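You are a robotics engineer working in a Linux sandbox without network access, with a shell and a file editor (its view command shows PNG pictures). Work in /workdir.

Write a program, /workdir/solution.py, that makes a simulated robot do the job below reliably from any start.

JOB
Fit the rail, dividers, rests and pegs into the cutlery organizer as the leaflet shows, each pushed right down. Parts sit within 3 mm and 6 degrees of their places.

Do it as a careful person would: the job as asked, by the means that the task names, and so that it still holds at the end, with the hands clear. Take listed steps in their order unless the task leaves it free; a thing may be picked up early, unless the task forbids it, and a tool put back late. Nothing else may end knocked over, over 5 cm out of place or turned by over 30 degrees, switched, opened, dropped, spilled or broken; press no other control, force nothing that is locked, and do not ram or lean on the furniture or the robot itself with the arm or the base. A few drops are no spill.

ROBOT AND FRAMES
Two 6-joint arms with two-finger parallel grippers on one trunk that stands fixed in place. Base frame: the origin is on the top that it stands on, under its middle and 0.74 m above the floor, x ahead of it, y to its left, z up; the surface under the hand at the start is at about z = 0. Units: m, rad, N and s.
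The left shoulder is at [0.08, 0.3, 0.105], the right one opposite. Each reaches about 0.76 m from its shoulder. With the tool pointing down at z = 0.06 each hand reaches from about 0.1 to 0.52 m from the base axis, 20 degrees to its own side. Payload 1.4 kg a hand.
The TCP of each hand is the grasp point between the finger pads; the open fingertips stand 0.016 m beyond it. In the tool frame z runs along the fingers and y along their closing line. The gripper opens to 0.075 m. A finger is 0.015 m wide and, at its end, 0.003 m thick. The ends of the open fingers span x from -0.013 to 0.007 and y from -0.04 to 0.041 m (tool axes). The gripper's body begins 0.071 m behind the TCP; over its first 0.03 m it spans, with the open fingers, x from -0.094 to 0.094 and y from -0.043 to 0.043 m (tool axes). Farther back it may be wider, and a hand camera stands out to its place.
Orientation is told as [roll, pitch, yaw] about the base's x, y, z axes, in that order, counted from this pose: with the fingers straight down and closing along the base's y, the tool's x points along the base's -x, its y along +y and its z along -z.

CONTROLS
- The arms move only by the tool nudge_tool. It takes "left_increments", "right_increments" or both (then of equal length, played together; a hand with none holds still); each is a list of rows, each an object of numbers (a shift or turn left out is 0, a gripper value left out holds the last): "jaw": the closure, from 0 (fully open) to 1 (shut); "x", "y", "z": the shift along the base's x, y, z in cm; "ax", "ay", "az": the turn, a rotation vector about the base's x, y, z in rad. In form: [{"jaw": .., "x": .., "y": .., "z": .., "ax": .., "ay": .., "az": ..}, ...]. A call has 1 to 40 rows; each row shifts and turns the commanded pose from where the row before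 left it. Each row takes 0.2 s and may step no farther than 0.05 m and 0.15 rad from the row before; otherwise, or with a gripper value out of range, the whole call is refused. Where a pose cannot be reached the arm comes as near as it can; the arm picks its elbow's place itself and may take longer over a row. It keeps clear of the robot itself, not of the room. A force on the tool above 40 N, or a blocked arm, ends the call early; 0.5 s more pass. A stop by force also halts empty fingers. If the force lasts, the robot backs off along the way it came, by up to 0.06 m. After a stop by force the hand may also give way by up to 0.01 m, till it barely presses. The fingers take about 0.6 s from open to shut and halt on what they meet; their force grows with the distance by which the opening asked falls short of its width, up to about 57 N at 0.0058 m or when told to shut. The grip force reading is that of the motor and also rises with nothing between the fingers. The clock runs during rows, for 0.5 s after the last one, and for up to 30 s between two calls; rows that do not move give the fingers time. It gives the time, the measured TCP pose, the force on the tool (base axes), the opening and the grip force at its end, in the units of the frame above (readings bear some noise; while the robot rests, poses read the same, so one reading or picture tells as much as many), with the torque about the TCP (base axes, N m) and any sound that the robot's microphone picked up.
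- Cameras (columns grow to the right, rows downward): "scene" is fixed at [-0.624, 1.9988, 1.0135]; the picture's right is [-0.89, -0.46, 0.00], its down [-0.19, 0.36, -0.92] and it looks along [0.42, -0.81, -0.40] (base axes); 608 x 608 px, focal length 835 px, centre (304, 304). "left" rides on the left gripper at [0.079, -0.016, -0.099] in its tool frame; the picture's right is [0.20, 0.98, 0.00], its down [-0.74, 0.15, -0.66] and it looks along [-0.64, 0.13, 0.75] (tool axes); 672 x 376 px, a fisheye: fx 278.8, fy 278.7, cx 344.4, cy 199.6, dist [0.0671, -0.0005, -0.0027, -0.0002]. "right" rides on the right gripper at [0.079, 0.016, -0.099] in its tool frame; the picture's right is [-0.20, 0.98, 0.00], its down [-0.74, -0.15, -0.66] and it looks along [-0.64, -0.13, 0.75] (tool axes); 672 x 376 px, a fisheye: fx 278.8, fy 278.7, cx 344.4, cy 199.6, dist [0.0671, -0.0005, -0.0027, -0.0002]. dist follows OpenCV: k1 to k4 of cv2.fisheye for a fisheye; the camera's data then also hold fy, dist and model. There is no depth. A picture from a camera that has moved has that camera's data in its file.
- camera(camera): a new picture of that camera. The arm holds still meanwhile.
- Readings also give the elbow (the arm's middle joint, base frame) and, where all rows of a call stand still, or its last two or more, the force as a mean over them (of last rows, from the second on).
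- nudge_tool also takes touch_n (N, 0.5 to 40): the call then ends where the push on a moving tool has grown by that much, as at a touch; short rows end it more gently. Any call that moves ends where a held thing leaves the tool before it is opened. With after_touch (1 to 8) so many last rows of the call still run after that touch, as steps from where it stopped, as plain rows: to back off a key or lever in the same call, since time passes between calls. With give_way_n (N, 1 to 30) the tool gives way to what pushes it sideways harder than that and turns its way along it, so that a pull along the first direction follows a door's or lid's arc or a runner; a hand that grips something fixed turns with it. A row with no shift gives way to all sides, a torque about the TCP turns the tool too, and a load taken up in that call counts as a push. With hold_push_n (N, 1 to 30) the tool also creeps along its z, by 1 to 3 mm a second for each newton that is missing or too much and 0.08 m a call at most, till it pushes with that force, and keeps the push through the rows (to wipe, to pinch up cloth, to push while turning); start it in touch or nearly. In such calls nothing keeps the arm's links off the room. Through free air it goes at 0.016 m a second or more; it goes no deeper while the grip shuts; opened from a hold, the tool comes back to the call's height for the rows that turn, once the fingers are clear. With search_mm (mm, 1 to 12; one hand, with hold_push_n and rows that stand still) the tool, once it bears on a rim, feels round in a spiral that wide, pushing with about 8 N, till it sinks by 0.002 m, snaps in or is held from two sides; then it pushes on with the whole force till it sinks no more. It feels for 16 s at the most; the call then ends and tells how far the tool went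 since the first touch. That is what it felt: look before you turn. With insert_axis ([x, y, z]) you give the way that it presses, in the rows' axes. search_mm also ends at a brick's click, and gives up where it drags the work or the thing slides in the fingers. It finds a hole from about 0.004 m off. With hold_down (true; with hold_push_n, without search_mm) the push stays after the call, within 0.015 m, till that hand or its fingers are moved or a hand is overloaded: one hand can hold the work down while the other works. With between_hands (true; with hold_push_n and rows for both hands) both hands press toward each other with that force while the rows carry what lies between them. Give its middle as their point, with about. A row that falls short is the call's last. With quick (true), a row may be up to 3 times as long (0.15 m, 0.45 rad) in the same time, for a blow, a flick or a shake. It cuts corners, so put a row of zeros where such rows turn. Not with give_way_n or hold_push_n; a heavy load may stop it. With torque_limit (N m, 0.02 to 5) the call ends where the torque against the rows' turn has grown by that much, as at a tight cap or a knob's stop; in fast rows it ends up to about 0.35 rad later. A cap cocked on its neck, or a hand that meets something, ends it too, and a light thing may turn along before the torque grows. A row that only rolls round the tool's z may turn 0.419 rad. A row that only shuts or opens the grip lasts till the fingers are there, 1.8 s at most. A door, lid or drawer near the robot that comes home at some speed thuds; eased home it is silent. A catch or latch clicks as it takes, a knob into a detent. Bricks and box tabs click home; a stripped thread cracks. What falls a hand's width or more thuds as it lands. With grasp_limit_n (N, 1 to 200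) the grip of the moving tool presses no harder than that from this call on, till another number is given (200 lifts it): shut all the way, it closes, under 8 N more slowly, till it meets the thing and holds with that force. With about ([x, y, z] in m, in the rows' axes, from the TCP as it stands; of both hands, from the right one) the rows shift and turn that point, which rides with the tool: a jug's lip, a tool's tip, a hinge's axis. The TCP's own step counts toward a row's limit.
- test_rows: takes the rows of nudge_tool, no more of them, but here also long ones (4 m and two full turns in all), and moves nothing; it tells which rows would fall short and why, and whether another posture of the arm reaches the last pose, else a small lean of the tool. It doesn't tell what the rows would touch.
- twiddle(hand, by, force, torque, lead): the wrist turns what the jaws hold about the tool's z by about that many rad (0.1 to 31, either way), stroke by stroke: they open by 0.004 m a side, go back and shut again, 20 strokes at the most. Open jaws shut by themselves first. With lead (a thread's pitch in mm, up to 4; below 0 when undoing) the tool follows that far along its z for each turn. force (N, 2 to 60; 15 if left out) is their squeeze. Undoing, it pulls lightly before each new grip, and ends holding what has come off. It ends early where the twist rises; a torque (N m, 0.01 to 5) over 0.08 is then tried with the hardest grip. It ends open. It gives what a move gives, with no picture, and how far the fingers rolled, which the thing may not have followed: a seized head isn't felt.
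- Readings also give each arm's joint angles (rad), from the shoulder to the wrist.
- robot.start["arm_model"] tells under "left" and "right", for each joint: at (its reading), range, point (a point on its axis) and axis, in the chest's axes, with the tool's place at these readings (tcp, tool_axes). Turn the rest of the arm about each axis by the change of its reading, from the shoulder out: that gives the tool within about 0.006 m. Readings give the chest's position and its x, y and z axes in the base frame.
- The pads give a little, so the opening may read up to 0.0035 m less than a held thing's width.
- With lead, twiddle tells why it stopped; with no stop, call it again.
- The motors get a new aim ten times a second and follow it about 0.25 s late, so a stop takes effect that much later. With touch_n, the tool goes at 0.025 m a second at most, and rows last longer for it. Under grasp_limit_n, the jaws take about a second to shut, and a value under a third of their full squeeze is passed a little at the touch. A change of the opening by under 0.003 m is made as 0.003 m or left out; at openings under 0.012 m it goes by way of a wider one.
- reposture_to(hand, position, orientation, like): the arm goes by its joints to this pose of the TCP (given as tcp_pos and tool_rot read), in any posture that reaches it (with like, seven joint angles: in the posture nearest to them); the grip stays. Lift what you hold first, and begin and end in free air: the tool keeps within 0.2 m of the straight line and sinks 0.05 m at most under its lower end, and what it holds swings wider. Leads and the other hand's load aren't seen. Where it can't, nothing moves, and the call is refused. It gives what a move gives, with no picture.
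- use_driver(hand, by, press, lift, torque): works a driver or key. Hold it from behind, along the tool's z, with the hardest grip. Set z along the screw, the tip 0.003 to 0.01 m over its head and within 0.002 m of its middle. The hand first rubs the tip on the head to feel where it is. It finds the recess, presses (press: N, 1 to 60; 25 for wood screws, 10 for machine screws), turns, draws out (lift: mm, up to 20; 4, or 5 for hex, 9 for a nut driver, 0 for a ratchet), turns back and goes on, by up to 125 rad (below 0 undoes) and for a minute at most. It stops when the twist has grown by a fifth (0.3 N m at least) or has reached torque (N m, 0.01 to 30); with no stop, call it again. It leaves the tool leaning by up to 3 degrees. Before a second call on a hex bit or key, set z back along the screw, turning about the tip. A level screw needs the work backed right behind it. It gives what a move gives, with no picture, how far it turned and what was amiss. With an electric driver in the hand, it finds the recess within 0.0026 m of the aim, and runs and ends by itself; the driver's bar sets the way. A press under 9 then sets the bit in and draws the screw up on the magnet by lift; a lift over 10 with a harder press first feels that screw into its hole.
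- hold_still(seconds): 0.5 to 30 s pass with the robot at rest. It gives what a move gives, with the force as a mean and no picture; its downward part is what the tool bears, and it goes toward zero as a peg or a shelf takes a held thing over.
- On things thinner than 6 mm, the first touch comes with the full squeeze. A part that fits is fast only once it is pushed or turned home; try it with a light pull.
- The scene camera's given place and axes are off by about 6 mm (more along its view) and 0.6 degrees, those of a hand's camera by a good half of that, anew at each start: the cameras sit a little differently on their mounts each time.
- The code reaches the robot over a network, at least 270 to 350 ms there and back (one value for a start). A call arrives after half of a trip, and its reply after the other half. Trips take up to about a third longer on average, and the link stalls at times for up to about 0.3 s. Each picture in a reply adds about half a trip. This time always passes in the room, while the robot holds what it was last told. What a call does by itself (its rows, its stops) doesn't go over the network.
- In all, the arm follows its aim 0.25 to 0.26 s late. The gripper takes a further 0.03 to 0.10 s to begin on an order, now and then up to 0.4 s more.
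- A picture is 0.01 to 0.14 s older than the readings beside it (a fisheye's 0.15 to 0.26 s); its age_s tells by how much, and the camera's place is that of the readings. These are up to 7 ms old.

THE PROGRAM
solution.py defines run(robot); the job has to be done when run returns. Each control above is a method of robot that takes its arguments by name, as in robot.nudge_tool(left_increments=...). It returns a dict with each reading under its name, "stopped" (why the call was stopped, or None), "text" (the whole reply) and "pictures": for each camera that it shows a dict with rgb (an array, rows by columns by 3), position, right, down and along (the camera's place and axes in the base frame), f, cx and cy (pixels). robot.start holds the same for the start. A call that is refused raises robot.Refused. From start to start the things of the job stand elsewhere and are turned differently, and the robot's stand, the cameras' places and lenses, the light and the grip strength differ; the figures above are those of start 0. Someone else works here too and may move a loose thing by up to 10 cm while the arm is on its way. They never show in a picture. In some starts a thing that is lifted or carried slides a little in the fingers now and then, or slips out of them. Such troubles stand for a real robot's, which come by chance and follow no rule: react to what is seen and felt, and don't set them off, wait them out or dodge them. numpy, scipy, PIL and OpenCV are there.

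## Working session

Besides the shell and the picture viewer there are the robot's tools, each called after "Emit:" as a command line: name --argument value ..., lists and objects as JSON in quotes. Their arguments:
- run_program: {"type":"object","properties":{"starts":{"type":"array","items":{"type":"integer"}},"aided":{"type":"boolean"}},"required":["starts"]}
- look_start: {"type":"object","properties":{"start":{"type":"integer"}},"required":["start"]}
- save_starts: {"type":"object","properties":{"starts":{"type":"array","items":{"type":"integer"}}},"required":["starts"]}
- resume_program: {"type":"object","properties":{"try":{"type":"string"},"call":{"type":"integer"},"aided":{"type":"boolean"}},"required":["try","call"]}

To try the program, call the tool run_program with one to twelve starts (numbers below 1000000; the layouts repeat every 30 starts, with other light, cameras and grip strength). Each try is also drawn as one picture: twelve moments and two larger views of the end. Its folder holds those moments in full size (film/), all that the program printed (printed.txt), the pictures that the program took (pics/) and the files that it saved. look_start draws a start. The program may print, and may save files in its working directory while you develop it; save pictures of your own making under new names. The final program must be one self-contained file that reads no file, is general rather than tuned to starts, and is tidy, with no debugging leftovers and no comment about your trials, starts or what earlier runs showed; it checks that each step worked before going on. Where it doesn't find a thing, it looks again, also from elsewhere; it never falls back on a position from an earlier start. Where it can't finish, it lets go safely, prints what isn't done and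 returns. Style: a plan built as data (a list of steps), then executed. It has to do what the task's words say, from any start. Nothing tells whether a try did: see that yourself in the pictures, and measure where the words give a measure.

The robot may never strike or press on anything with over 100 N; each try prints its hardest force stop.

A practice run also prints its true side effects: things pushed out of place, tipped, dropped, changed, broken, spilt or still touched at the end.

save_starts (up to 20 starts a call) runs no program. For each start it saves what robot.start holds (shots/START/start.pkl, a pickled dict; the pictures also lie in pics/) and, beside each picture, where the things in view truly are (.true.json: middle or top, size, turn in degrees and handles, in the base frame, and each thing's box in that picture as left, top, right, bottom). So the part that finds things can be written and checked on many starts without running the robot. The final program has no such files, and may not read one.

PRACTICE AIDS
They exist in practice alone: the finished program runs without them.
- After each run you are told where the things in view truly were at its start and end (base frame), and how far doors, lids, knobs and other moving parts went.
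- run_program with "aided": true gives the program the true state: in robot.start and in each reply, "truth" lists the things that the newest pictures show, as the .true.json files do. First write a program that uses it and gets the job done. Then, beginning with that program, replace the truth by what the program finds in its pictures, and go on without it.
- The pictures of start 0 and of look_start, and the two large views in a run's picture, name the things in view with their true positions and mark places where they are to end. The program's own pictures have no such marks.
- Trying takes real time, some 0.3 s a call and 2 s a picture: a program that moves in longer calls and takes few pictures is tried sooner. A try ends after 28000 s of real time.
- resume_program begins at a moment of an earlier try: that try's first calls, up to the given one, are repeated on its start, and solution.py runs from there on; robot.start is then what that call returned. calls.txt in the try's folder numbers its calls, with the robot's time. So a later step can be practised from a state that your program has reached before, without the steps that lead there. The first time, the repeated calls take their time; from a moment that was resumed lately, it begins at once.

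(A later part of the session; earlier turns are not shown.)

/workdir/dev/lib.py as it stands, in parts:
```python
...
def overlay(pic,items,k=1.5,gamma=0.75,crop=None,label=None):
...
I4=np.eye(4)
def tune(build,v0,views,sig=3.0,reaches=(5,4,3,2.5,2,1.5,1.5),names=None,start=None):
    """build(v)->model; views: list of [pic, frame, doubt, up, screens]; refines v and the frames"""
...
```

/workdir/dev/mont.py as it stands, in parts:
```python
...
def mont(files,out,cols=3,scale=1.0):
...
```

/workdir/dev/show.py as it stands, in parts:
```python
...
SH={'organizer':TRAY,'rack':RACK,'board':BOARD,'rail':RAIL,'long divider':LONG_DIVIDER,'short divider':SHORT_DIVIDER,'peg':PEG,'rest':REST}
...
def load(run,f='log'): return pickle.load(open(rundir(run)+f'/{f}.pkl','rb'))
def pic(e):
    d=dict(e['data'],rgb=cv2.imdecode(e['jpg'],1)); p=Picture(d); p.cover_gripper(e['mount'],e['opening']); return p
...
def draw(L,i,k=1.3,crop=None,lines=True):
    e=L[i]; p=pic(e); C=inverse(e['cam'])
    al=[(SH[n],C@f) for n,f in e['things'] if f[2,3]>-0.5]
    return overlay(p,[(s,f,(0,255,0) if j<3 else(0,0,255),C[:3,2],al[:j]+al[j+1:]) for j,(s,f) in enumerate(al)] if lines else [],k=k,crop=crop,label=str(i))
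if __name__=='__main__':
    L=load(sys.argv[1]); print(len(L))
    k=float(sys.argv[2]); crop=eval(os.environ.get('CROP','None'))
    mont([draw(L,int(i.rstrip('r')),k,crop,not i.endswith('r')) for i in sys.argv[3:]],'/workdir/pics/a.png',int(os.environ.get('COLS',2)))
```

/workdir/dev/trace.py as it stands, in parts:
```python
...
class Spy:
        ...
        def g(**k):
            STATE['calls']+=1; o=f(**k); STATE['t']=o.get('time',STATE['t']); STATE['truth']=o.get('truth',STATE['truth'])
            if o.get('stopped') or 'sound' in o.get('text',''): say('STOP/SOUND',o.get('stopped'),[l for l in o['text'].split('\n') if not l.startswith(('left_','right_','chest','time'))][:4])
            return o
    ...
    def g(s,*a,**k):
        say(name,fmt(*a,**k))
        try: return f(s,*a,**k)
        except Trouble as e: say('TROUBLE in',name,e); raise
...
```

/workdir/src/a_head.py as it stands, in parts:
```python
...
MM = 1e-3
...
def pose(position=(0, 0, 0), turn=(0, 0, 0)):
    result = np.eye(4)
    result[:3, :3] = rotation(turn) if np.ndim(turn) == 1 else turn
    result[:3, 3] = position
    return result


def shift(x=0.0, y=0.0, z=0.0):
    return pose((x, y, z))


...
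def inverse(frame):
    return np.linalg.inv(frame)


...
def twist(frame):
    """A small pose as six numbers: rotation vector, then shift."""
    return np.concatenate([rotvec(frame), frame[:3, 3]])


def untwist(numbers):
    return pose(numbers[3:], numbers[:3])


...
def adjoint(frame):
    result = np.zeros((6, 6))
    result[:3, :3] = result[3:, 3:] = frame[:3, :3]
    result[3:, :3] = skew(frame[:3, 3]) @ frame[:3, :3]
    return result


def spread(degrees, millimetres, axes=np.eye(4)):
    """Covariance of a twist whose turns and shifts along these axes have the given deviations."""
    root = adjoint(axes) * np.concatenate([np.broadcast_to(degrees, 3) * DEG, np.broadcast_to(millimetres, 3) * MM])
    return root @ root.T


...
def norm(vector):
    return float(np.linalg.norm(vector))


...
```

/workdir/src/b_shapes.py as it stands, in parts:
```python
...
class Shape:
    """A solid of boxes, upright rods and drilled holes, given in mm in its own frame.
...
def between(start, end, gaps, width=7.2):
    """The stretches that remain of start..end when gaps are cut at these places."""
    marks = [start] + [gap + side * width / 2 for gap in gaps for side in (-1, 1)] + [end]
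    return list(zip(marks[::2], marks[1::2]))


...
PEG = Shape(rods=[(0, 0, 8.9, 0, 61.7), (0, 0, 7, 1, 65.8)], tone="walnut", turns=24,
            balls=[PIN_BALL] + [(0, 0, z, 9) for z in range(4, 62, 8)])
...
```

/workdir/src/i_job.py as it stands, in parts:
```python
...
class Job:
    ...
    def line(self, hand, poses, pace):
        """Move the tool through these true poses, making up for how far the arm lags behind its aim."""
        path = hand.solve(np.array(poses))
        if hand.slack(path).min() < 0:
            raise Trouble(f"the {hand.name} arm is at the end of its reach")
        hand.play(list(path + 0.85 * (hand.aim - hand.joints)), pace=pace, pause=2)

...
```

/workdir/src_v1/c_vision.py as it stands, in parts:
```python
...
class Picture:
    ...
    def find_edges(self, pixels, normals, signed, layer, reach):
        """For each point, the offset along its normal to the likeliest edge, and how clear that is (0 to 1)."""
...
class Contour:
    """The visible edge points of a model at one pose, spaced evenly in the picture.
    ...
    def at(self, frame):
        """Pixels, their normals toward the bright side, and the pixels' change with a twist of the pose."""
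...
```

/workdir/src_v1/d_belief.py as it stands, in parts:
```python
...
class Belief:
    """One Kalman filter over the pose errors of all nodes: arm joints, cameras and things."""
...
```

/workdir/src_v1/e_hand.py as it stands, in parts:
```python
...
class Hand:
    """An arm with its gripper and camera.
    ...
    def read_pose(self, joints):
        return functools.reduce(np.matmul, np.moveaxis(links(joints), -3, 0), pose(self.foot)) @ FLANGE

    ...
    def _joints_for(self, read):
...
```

View /workdir/pics/a.png

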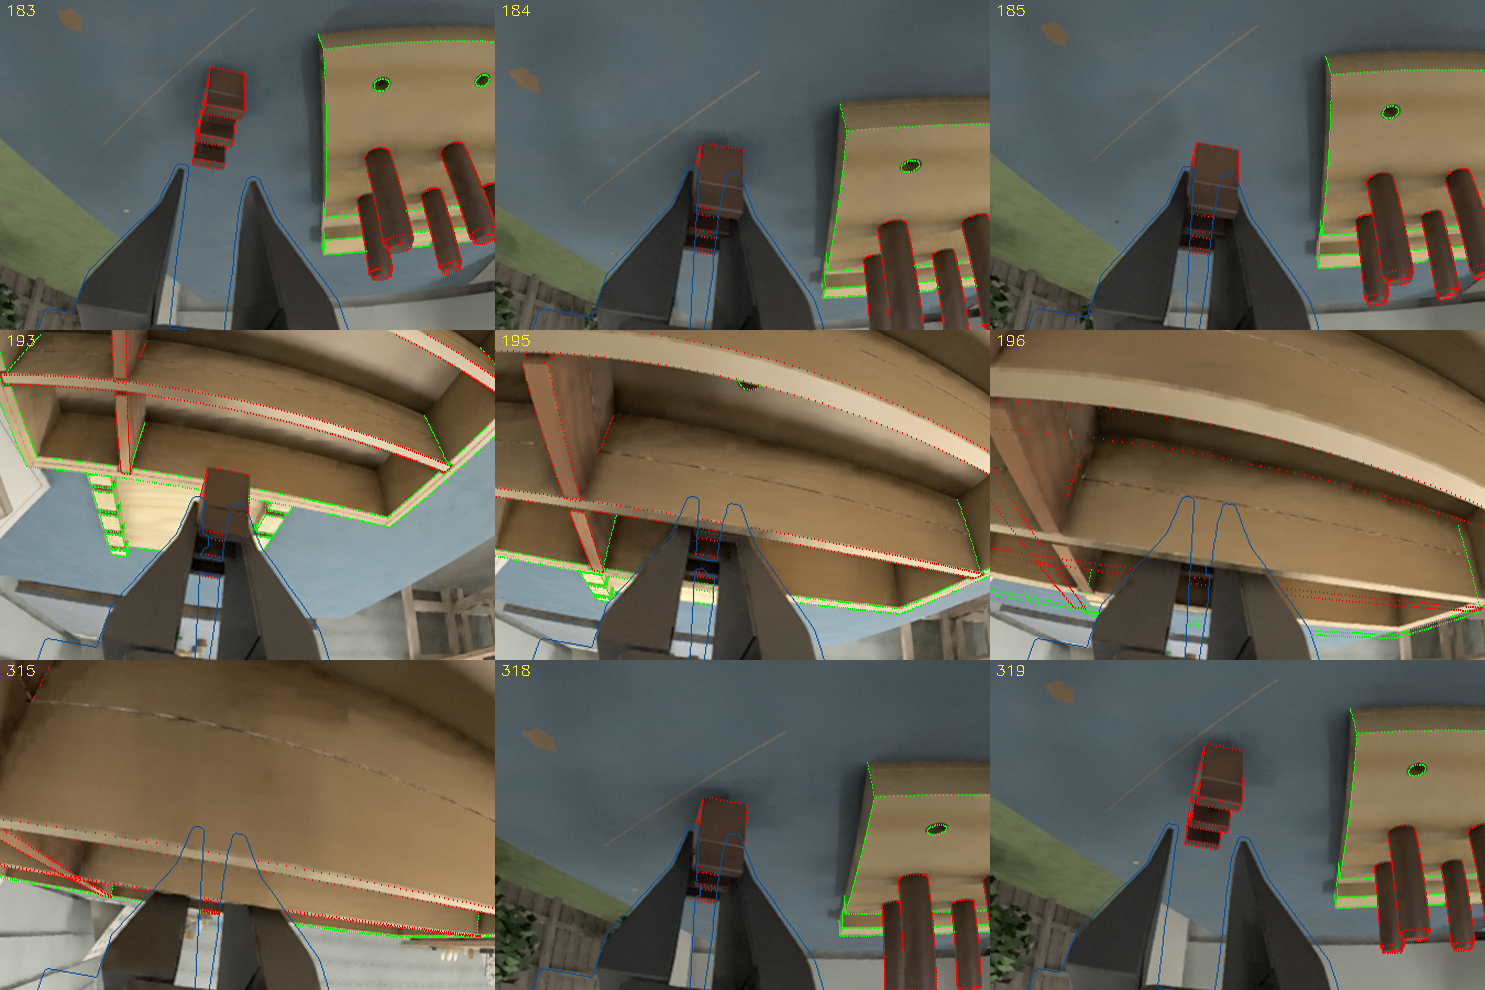

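```bash
cd /workdir/dev; cat > plot.py <<'E'
import cv2,numpy as np
def scatter(series,title='',w=420,h=280,lim=None):
    im=np.full((h,w,3),255,np.uint8); X=np.concatenate([s[0] for s in series]); Y=np.concatenate([s[1] for s in series])
    x0,x1,y0,y1=lim or (X.min(),X.max(),Y.min(),Y.max())
    f=lambda x,y:(int(35+(x-x0)/(x1-x0+1e-9)*(w-45)),int(h-20-(y-y0)/(y1-y0+1e-9)*(h-40)))
    def ticks(a,b):
        st=10**np.floor(np.log10((b-a)/3+1e-9)); st*=1 if (b-a)/st<8 else 2 if (b-a)/st<16 else 5
        return np.arange(np.ceil(a/st),b/st)*st
    for x in ticks(x0,x1): cv2.line(im,f(x,y0),f(x,y1),(215,)*3 if abs(x)>1e-9 else (120,)*3); cv2.putText(im,'%g'%round(x,4),(f(x,y0)[0]-8,h-5),0,0.35,(0,0,0))
    for y in ticks(y0,y1): cv2.line(im,f(x0,y),f(x1,y),(215,)*3 if abs(y)>1e-9 else (120,)*3); cv2.putText(im,'%g'%round(y,4),(2,f(x0,y)[1]+3),0,0.35,(0,0,0))
    for s,c in zip(series,[(200,0,0),(0,0,220),(0,150,0),(0,140,220),(150,0,150)]):
        for x,y in zip(*s): cv2.circle(im,f(x,y),1,c,-1)
    cv2.putText(im,title,(40,13),0,0.45,(0,0,0)); return im
E
cat > fr1.py <<'E'
from show import *
from plot import scatter
M=load('012_9','moves')
R=[]
for m in M:
    if m['hand']!='left' or len(m['path'])==0 or norm(m['force'])>5.5 or len(m['path'])>14: continue
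    R.append(np.r_[m['joints']-m['before'],m['aim']-m['joints']])
R=np.degrees(R)
mont([scatter([(np.arcsinh(R[:,k]/0.1),R[:,6+k])],'j%d: lag vs asinh(move/0.1deg)'%k) for k in range(6)],'/workdir/pics/a.png',3)
E
python3 fr1.py
```

```text
(no output)
```

View /workdir/pics/a.png

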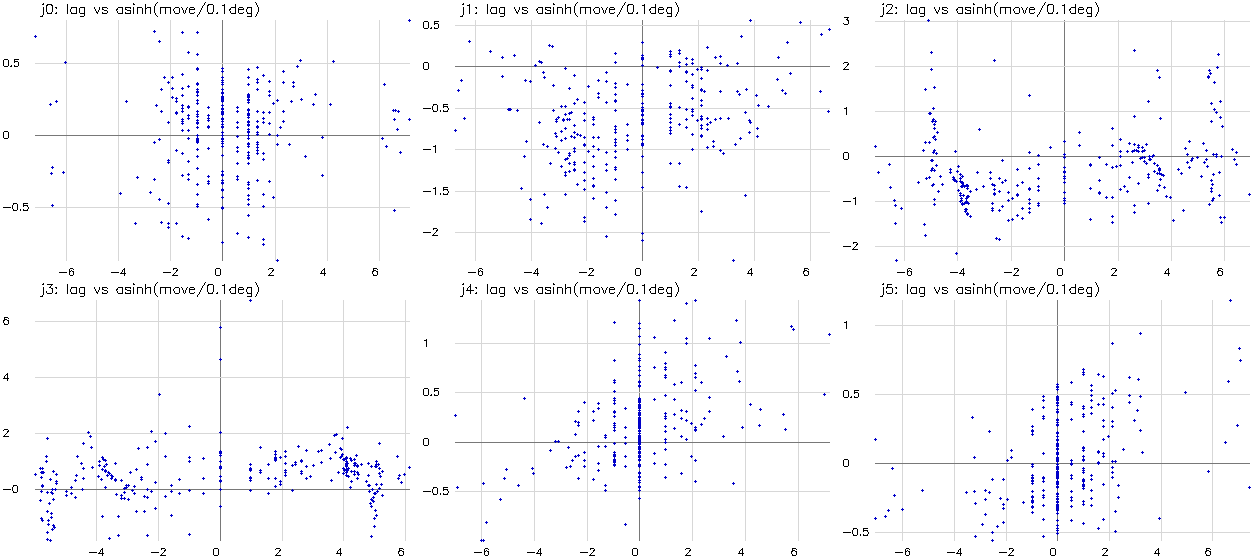

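```bash
cd /workdir/dev; cat > fr1.py <<'E'
from show import *
np.set_printoptions(precision=2,suppress=True,linewidth=200)
M=load('012_9','moves')
prev=None
for m in M:
    if m['hand']=='left' and (36<=m['call']<=50 or 70<=m['call']<=86 or 261<=m['call']<=282):
        print(m['call'],'%2d'%len(m['path']),'daim',np.degrees(m['aim']-prev['aim']),'dq',np.degrees(m['joints']-m['before']),'lag',np.degrees(m['aim']-m['joints']),m['force'])
    if m['hand']=='left': prev=m
E
python3 fr1.py
```

```text
37 28 daim [-49.8  -36.66  42.4   10.69  -4.16 -47.  ] dq [-49.85 -36.73  42.4   10.89  -4.53 -47.21] lag [ 0.17  0.16  0.14 -0.38  0.12  0.25] [-3.6 -0.6 -2.4]
39  4 daim [ 0.92  0.63  5.57 -5.75  0.16 -0.08] dq [ 0.74  0.69  5.39 -6.02  0.23  0.11] lag [ 0.34  0.11  0.32 -0.12  0.05  0.05] [0.5 0.  0.6]
41  1 daim [ 0.18 -0.05  0.02  0.23 -0.18 -0.16] dq [ 0.46  0.11  0.    0.23 -0.11  0.  ] lag [ 0.06 -0.06  0.34 -0.12 -0.02 -0.11] [-0.9 -0.6 -1.4]
43  1 daim [-0.19 -0.29  0.18 -0.01  0.02 -0.04] dq [-0.29 -0.17  0.29 -0.11  0.    0.06] lag [ 0.15 -0.18  0.23 -0.02  0.   -0.21] [ 0.3  1.  -0.6]
45 24 daim [ 0.07  0.15  2.13 -2.4  -0.12 -0.12] dq [ 0.   -0.11  2.52 -2.81  0.   -0.06] lag [ 0.22  0.08 -0.15  0.39 -0.12 -0.27] [0.1 0.6 0.3]
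47  1 daim [ 0.01  0.18  1.04 -1.21  0.   -0.01] dq [ 0.    0.11  0.92 -0.97  0.    0.  ] lag [ 0.23  0.14 -0.03  0.15 -0.12 -0.28] [0.4 0.  1.3]
48  1 daim [ 0.01  0.17  0.86 -1.02  0.   -0.01] dq [-0.11  0.34  0.69 -1.03  0.    0.  ] lag [ 0.36 -0.03  0.14  0.16 -0.12 -0.29] [0.1 1.4 1. ]
49  1 daim [ 0.01  0.19  0.86 -1.05  0.   -0.01] dq [ 0.11  0.23  0.8  -0.86  0.    0.  ] lag [ 0.25 -0.07  0.19 -0.03 -0.12 -0.3 ] [-0.1  0.6  0.3]
50  1 daim [ 0.01  0.21  0.83 -1.03  0.   -0.01] dq [ 0.11  0.    0.92 -1.09  0.    0.  ] lag [ 0.14  0.14  0.1   0.03 -0.11 -0.3 ] [ 0.6 -0.8  0.2]
70  9 daim [-20.98 -24.61  16.64   6.3    2.33  16.67] dq [-21.37 -24.98  16.67   6.19   2.41  16.67] lag [ 0.51  0.3  -0.35  0.16  0.15 -0.06] [1.6 1.4 0.6]
72  4 daim [ 0.42  0.63  5.32 -5.83  0.36 -0.26] dq [ 0.69  0.8   4.93 -5.39  0.29 -0.11] lag [ 0.24  0.13  0.04 -0.28  0.22 -0.2 ] [-0.2  0.2  0.9]
74  1 daim [-0.03 -0.11  0.25 -0.31  0.15 -0.21] dq [0.   0.   0.06 0.   0.   0.  ] lag [ 0.21  0.01  0.24 -0.59  0.37 -0.42] [-0.6 -0.5  0.5]
76  1 daim [-0.04 -0.08  0.15 -0.22  0.15 -0.17] dq [-0.17 -0.11  0.4  -0.52  0.4  -0.06] lag [ 0.34  0.04 -0.01 -0.29  0.12 -0.53] [2.1 0.9 0.3]
78 24 daim [ 0.06  0.31  2.01 -2.29 -0.22 -0.08] dq [-0.11  0.29  2.01 -2.52  0.   -0.23] lag [ 0.52  0.06 -0.   -0.06 -0.1  -0.38] [1.3 0.7 1.2]
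80  1 daim [ 0.02  0.17  0.95 -1.11 -0.   -0.02] dq [ 0.17  0.11  1.09 -1.09  0.   -0.11] lag [ 0.37  0.12 -0.15 -0.08 -0.1  -0.28] [ 1.3 -0.7  1.1]
81  1 daim [ 0.02  0.21  1.02 -1.22 -0.   -0.02] dq [ 0.11  0.29  0.74 -0.97  0.   -0.06] lag [ 0.27  0.04  0.12 -0.33 -0.1  -0.25] [-0.3 -1.2  0.8]
82 24 daim [-0.02  0.56  2.36 -2.93 -0.2   0.19] dq [-0.29  0.8   2.18 -2.92  0.    0.4 ] lag [ 0.54 -0.2   0.3  -0.34 -0.31 -0.45] [ 0.2 -0.6  0.9]
84  1 daim [ 0.02  0.25  0.81 -1.06 -0.   -0.02] dq [ 0.17  0.23  0.97 -1.2   0.    0.  ] lag [ 0.39 -0.18  0.14 -0.19 -0.31 -0.47] [ 0.2 -0.4  0.3]
85  1 daim [ 0.02  0.31  0.91 -1.22 -0.   -0.02] dq [-0.17  0.4   0.8  -1.09  0.    0.  ] lag [ 0.58 -0.27  0.25 -0.33 -0.31 -0.49] [-0.3 -0.8  2.1]
86  1 daim [ 0.02  0.33  0.87 -1.2  -0.   -0.02] dq [-0.11  0.29  0.92 -1.2  -0.11  0.  ] lag [ 0.71 -0.23  0.2  -0.32 -0.2  -0.51] [-0.2 -0.7  1.6]
261 11 daim [ 26.96 -29.4   31.58  -2.89  -5.54 -30.57] dq [ 26.87 -29.39  31.46  -2.52  -4.98 -30.42] lag [-0.08 -0.62 -0.18  0.46 -0.44 -0.04] [ 2.2 -1.   0.5]
263  3 daim [-0.12  0.32  5.05 -5.18 -0.22  0.11] dq [-0.17  0.4   4.7  -5.21 -0.17  0.  ] lag [-0.02 -0.71  0.17  0.49 -0.49  0.07] [-0.3  0.5  1.6]
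265  1 daim [-0.01 -0.27  0.58 -0.12  0.09  0.24] dq [-0.11 -0.29  1.15 -0.52  0.    0.  ] lag [ 0.08 -0.7  -0.39  0.89 -0.4   0.31] [ 2.7 -1.3  0.3]
267  1 daim [ 0.03  0.11 -0.6   0.41  0.05  0.29] dq [ 0.11  0.   -0.46  0.    0.    0.29] lag [-0.   -0.58 -0.53  1.3  -0.35  0.31] [-3.   1.  -0.9]
269  1 daim [-0.03  0.06 -0.09  0.33  0.07  0.12] dq [ 0.06  0.17 -0.52  0.8  -0.11 -0.06] lag [-0.08 -0.7  -0.1   0.82 -0.17  0.49] [-2.   0.9 -1.2]
271 24 daim [-0.01  0.18  2.56 -2.84  0.13  0.23] dq [-0.29 -0.52  2.29 -2.29  0.11  0.69] lag [ 0.19 -0.    0.17  0.28 -0.16  0.03] [ 1.2 -0.2 17.4]
273  2 daim [ 0.   -0.23 -1.68  1.9  -0.   -0.  ] dq [ 0.    0.4  -0.69  0.8   0.06  0.  ] lag [ 0.19 -0.63 -0.82  1.38 -0.22  0.03] [ 0.1  0.4 -1.5]
275  1 daim [ 0.17  0.1  -1.28  1.19 -0.01 -0.16] dq [ 0.11  0.   -1.38  1.2   0.    0.  ] lag [ 0.24 -0.53 -0.73  1.36 -0.23 -0.13] [-2.   0.4 -0.9]
277  1 daim [ 0.1   0.01  0.16 -0.01 -0.01 -0.13] dq [ 0.17  0.    0.    0.    0.   -0.11] lag [ 0.17 -0.51 -0.57  1.35 -0.24 -0.15] [-1.8  0.   0.1]
279  1 daim [-0.05 -0.06  0.21 -0.04  0.02  0.01] dq [0.   0.   0.17 0.   0.   0.  ] lag [ 0.11 -0.58 -0.53  1.32 -0.22 -0.14] [ 2.1 -0.3  0.9]
281 29 daim [-0.05  0.2   2.22 -2.53  0.04  0.04] dq [ 0.    0.23  2.01 -2.01 -0.17 -0.52] lag [ 0.06 -0.61 -0.32  0.8  -0.01  0.42] [0.7 0.5 1.1]
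```

```bash
cd /workdir/dev; cat > fr2.py <<'E'
from show import *
np.set_printoptions(precision=2,suppress=True,linewidth=200)
L=load('012_9')
class R: start=pickle.load(open('/workdir/shots/9/start.pkl','rb'))
h=Hand(R,Belief(),'left')
D=[];J=[]
for e in L:
    if e['hand']=='left':
        d=e['data']; G=pose(d['position'],np.stack([d['right'],d['down'],d['along']],1)); D.append(inverse(h.read_pose(e['joints']))@G); J.append((e['joints'],G))
T=np.array([twist(d@inverse(D[0])) for d in D])*[57.3,57.3,57.3,1000,1000,1000]
print(T[10:30]); print(T.mean(0),T.std(0))
M0=untwist(T.mean(0)/[57.3,57.3,57.3,1000,1000,1000])@D[0]
dq=np.degrees([h._joints_for(G@inverse(M0))-q for q,G in J]); print(dq[10:24]); print(dq.mean(0),dq.std(0),'step',np.diff(dq,axis=0).std(0)/1.41)
print({k:v for k,v in R.start.items() if k.startswith('left_')})
E
python3 fr2.py
```

```text
[[-0.13  0.19  0.01  0.29  1.03  0.57]
 [-0.1   0.14  0.05  0.08  1.05  0.61]
 [-0.09  0.14  0.04  0.07  0.55  0.65]
 [-0.15  0.15 -0.04  0.04  0.71 -0.04]
 [ 0.    0.13 -0.11  0.31  0.11  0.4 ]
 [ 0.01  0.06 -0.05  0.5   0.28  0.22]
 [-0.08  0.03 -0.09  0.33  0.66  0.41]
 [-0.06  0.02 -0.07  0.28  0.41  0.3 ]
 [-0.03  0.06 -0.11  0.34 -0.04  0.49]
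 [-0.05  0.03 -0.11  0.13  0.1   0.41]
 [ 0.04  0.1   0.03  0.23 -0.11  0.5 ]
 [ 0.06  0.22 -0.13  0.64 -0.09  0.75]
 [ 0.05  0.11 -0.05  0.64 -0.29  0.63]
 [-0.13  0.01 -0.06 -0.04  0.69  0.27]
 [-0.1  -0.05 -0.05 -0.24  0.22  0.09]
 [-0.12  0.09 -0.08  0.16  0.74  0.31]
 [ 0.03  0.08  0.03  0.1  -0.1   0.76]
 [ 0.01  0.11 -0.07  0.45  0.09  0.53]
 [ 0.04  0.11 -0.01  0.18 -0.01  0.64]
 [ 0.07  0.11 -0.11  0.56 -0.09  0.48]]
[-0.01  0.1  -0.06  0.47  0.32  0.45] [0.07 0.06 0.05 0.44 0.31 0.24]
[[-0.11 -0.01  0.   -0.18  0.06  0.1 ]
 [-0.12  0.01 -0.02 -0.15  0.01  0.06]
 [-0.11 -0.07  0.08 -0.14  0.02  0.06]
 [-0.07 -0.09 -0.05 -0.05  0.01  0.12]
 [-0.04  0.01 -0.04  0.04  0.02  0.1 ]
 [ 0.02 -0.04 -0.    0.03 -0.04 -0.03]
 [ 0.03 -0.02  0.01 -0.09 -0.01  0.02]
 [-0.   -0.04 -0.01 -0.04  0.01  0.03]
 [-0.08 -0.06  0.05 -0.05  0.01  0.14]
 [-0.08 -0.04  0.01 -0.06  0.02  0.15]
 [-0.11  0.01 -0.01  0.01 -0.02  0.01]
 [-0.07  0.08  0.    0.05  0.02  0.12]
 [-0.08 -0.06  0.09 -0.01 -0.03  0.07]
 [-0.02 -0.02 -0.05 -0.08  0.06  0.04]]
[-0.03 -0.01  0.   -0.    0.    0.03] [0.05 0.09 0.13 0.08 0.06 0.05] step [0.04 0.05 0.08 0.05 0.04 0.04]
{'left_tcp_pos': [0.3981, 0.2976, 0.1331], 'left_tool_rot': [-0.003, -0.002, 0.005], 'left_ft_force': [-0.8, 0.3, -0.5], 'left_moment': [-0.02, 0.03, 0.0], 'left_gripper_width': 0.0751, 'left_grasp_force': 0.1, 'left_joint angles': [0.003, 0.436, 0.0, 1.26, 1.445, 1.567, 0.009], 'left_elbow': [0.191, 0.2991, 0.3441]}
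```

```bash
cd /workdir/dev; cat > fr3.py <<'E'
from show import *
np.set_printoptions(precision=2,suppress=True,linewidth=200)
L=load('012_9'); M=load('012_9','moves')
class R: start=pickle.load(open('/workdir/shots/9/start.pkl','rb'))
h=Hand(R,Belief(),'left'); nominal=h.camera.own
def giv(e): d=e['data']; return pose(d['position'],np.stack([d['right'],d['down'],d['along']],1))
def force(e): return [m for m in M if m['call']<e['call'] and m['hand']==e['hand']][-1]['force']
rows=[]
for a,b in zip(L,L[1:]):
    fa,fb=([f for f in e['fits'] if f['thing']==0 and f['support']>0.75 and f['count']>800] for e in (a,b))
    if not(fa and fb) or a['hand']!='left' or b['hand']!='left' or norm(giv(a)[:3,3]-giv(b)[:3,3])>0.015 or max(norm(force(a)),norm(force(b)))>5: continue
    ca,cb=(a['mount']@f[0]['frame'] for f in (fa,fb))   # tray in tool
    true=ca@inverse(cb)
    r=[]
    for A,B in ((h.read_pose(a['joints']),h.read_pose(b['joints'])),(giv(a)@inverse(nominal),giv(b)@inverse(nominal))):
        r+=list(twist(inverse(true)@inverse(A)@B)*[57.3,57.3,57.3,1000,1000,1000])
    rows.append(r)
rows=np.array(rows); print(len(rows)); print(np.sqrt((rows**2).mean(0))); print(1.48*np.median(abs(rows),0))
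E
python3 fr3.py
```

```text
58
[0.07 0.06 0.12 0.5  0.46 0.3  0.06 0.06 0.12 0.47 0.42 0.31]
[0.06 0.04 0.11 0.4  0.4  0.23 0.05 0.04 0.11 0.38 0.47 0.22]
```

```bash
cd /workdir/dev; cat >> show.py <<'E'
def model_of(f):
    T=f['things']; k=f['thing']; return [(SH[T[k][0]],I4)]+[(SH[n],inverse(T[k][1])@g) for (n,g),p in zip(T,f['parents']) if p==k]
def screens_of(f):
    T=f['things']; k=f['thing']; C=inverse(f['cam']); return [(SH[n],C@g) for j,((n,g),p) in enumerate(zip(T,f['parents'])) if j!=k and p!=k]
def backing(e,f,k=1.0,crop=None,label=''):
    p=pic(e); C=inverse(f['cam']); c=Contour(p,model_of(f),f['frame'],C[:3,2],screens_of(f),900)
    im=overlay(p,[],k=k)
    if len(c.places)>=12:
        px,nr,_=c.at(f['frame']); off,cl=p.find_edges(px,nr,c.signed,c.layer,1.2); s=np.minimum(2*cl,1)*np.exp(-0.5*(off/0.6)**2)
        for (u,v),q,sg in zip((px+0.5)*k-0.5,s,c.signed): cv2.circle(im,(int(round(u)),int(round(v))),1,(0,255,0) if q>0.5 else (0,0,255) if sg else (255,0,255),-1)
    if crop: x0,y0,x1,y1=[int(v*k) for v in crop]; im=im[y0:y1,x0:x1].copy()
    cv2.putText(im,'%s %.2f n%d'%(label,f['support'],f['count']),(5,15),0,0.5,(0,255,255),1); return im
E
python3 - <<'E'
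import re
s=open('/workdir/dev/show.py').read()
a=s.index("if __name__"); b=s.index("def model_of")
main=s[a:b]
main=main.replace("mont([draw(L,int(i.rstrip('r')),k,crop,not i.endswith('r')) for","one=lambda i: backing(L[int(i.split(':')[0])],L[int(i.split(':')[0])]['fits'][int(i.split(':')[1])],k,crop,i) if ':' in i else draw(L,int(i.rstrip('r')),k,crop,not i.endswith('r'))\n    mont([one(i) for")
open('/workdir/dev/show.py','w').write(s[:a]+s[b:]+main)
E
COLS=2 python3 show.py 012_9 1 143:0 277:2 285:2 93:0 35:0 250:2
```

```text
320
```

View /workdir/pics/a.png

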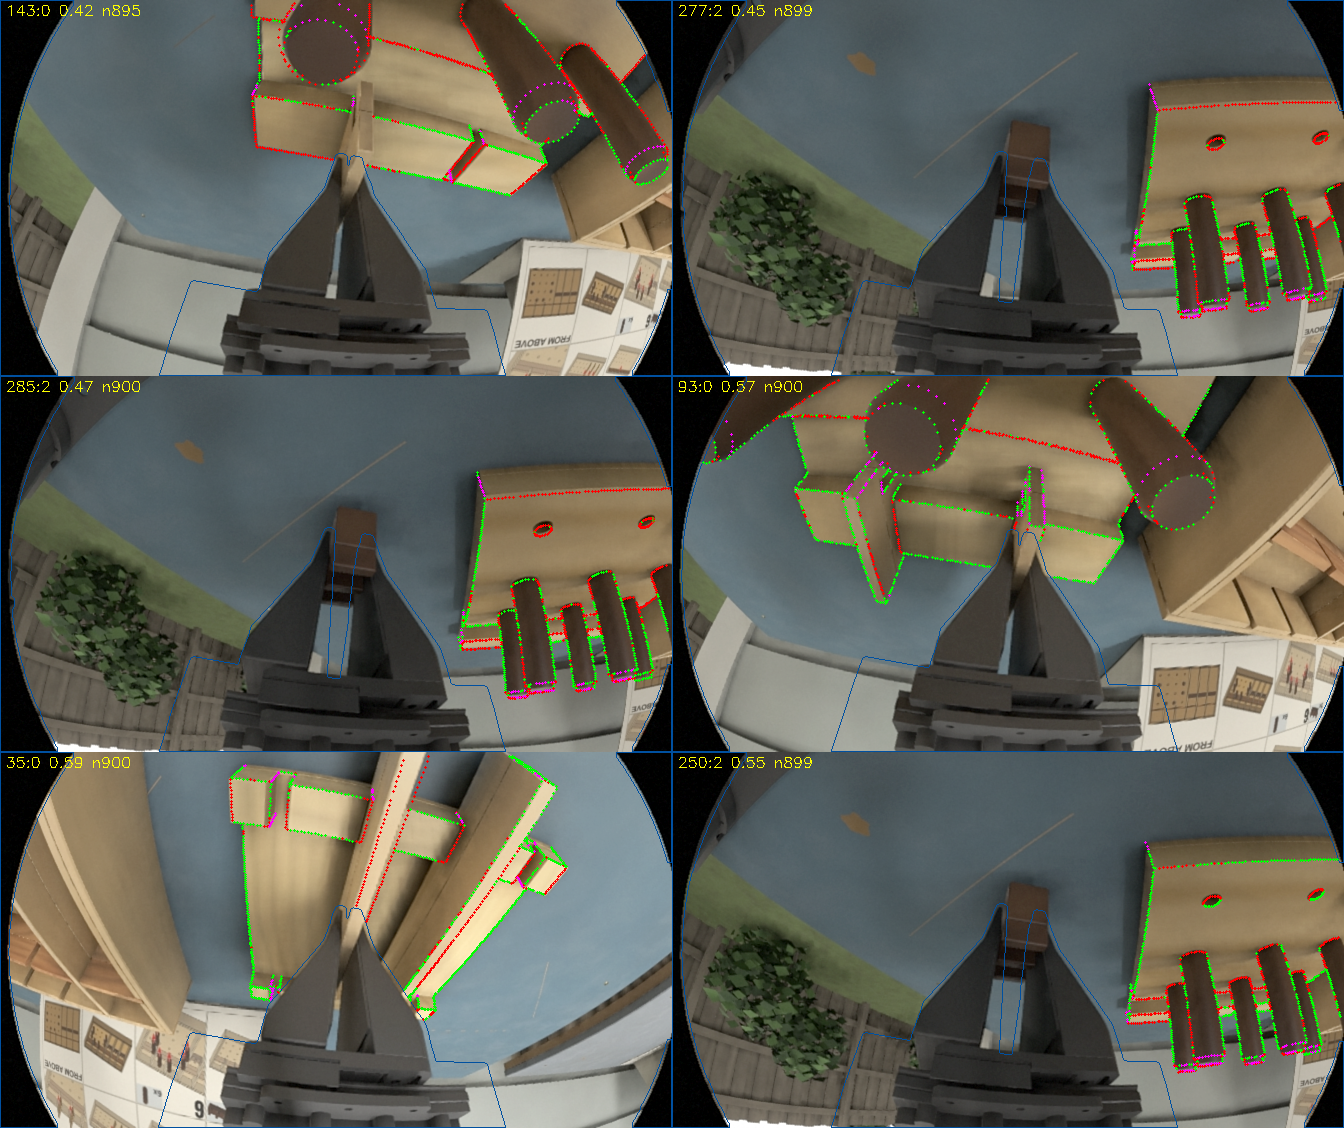

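```bash
cd /workdir/dev; cat > q.py <<'E'
from show import *
def collect(k,runs,least,every=1):
    views=[]
    for run in runs:
        L=load(run); last=None
        for i,e in enumerate(L):
            fs=[x for x in e['fits'] if x['thing']==k and x['support']>least and x['count']>600]
            if not fs or (last is not None and norm(last-e['cam'][:3,3])<0.02): continue
            last=e['cam'][:3,3]; f=fs[-1]; p=pic(e); C=inverse(f['cam']); fr=f['frame']; D=adjoint(fr)@spread(0.7,2)@adjoint(fr).T
            views.append([p,fr,D,C[:3,2],[(SH[n],C@g) for j,(n,g) in enumerate(f['things']) if j!=k and n!='peg' and g[2,3]>-0.5]])
    return views
views=collect(2,['012_9','011_9','010_1','010_12'],0.4)[::2]; print(len(views))
def build(v):
    x0,x1,w,top,h0,h1,hw,b0,b1,bt,sl,sw,hx,hy,xa,xb,py,ph,hr=v
    B=Shape([(x0,x1,-w,w,0,top),(h0,h1,-hw,hw,0,6)]+[(b0,b1,*p,0,bt) for p in between(-hw,hw,(-sl,sl),sw)],holes=[(hx,y,hr,top) for y in (-hy,0,hy)])
    return [(B,I4)]+[(PEG,shift(x*MM,y*MM,ph*MM)) for x in (xa,xb) for y in (-py,0,py)]
v=tune(build,np.array([-130,35,90,16,40,130,90,75,115,20,35,7.2,-105,60,-45,10,55,16,4.1]),views,sig=[3,3,3,3,3,3,3,3,3,3,3,3,3,3,0.01,3,3,3,1],names='x0 x1 w top h0 h1 hw b0 b1 bt sl sw hx hy xa xb py ph hr'.split())
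views=collect(1,['012_9','011_9','010_1','010_12'],0.5); print(len(views))
def build(v):
    l,w,z,b0,bt,s0,s1,sw=v
    return [(Shape([(-l,l,-w,w,0,z)]+[(*bar,*p,0,bt) for bar in((-l,-b0),(b0,l)) for p in between(-w,w,(-s1,-s0,s0,s1),sw)]),I4)]
v=tune(build,np.array([90,80,6,70,20,20,60,7.2]),views,sig=[3,3,0.01,3,3,3,0.01,3],names='l w z b0 bt s0 s1 sw'.split())
E
time python3 q.py
```

```text
23
support [0.64 0.64 0.67 0.75]
x0=-130.04(0.06) x1=35.07(0.07) w=90.16(0.05) top=15.48(0.07) h0=39.85(0.10) h1=129.54(0.15) hw=90.00(0.05) b0=74.82(0.09) b1=114.90(0.12) bt=20.57(0.07) sl=34.82(0.04) sw=9.83(0.06) hx=-104.96(0.06) hy=60.13(0.05) xa=-45.00(0.01) xb=10.17(0.05) py=55.07(0.03) ph=15.77(0.07) hr=4.71(0.02)
25
support [0.48 0.7  0.75 0.83]
l=90.08(0.04) w=80.17(0.03) z=6.00(0.01) b0=70.04(0.04) bt=20.90(0.04) s0=19.83(0.03) s1=60.00(0.01) sw=9.43(0.03)
real	0m13.848s
user	0m13.729s
sys	0m0.276s
```

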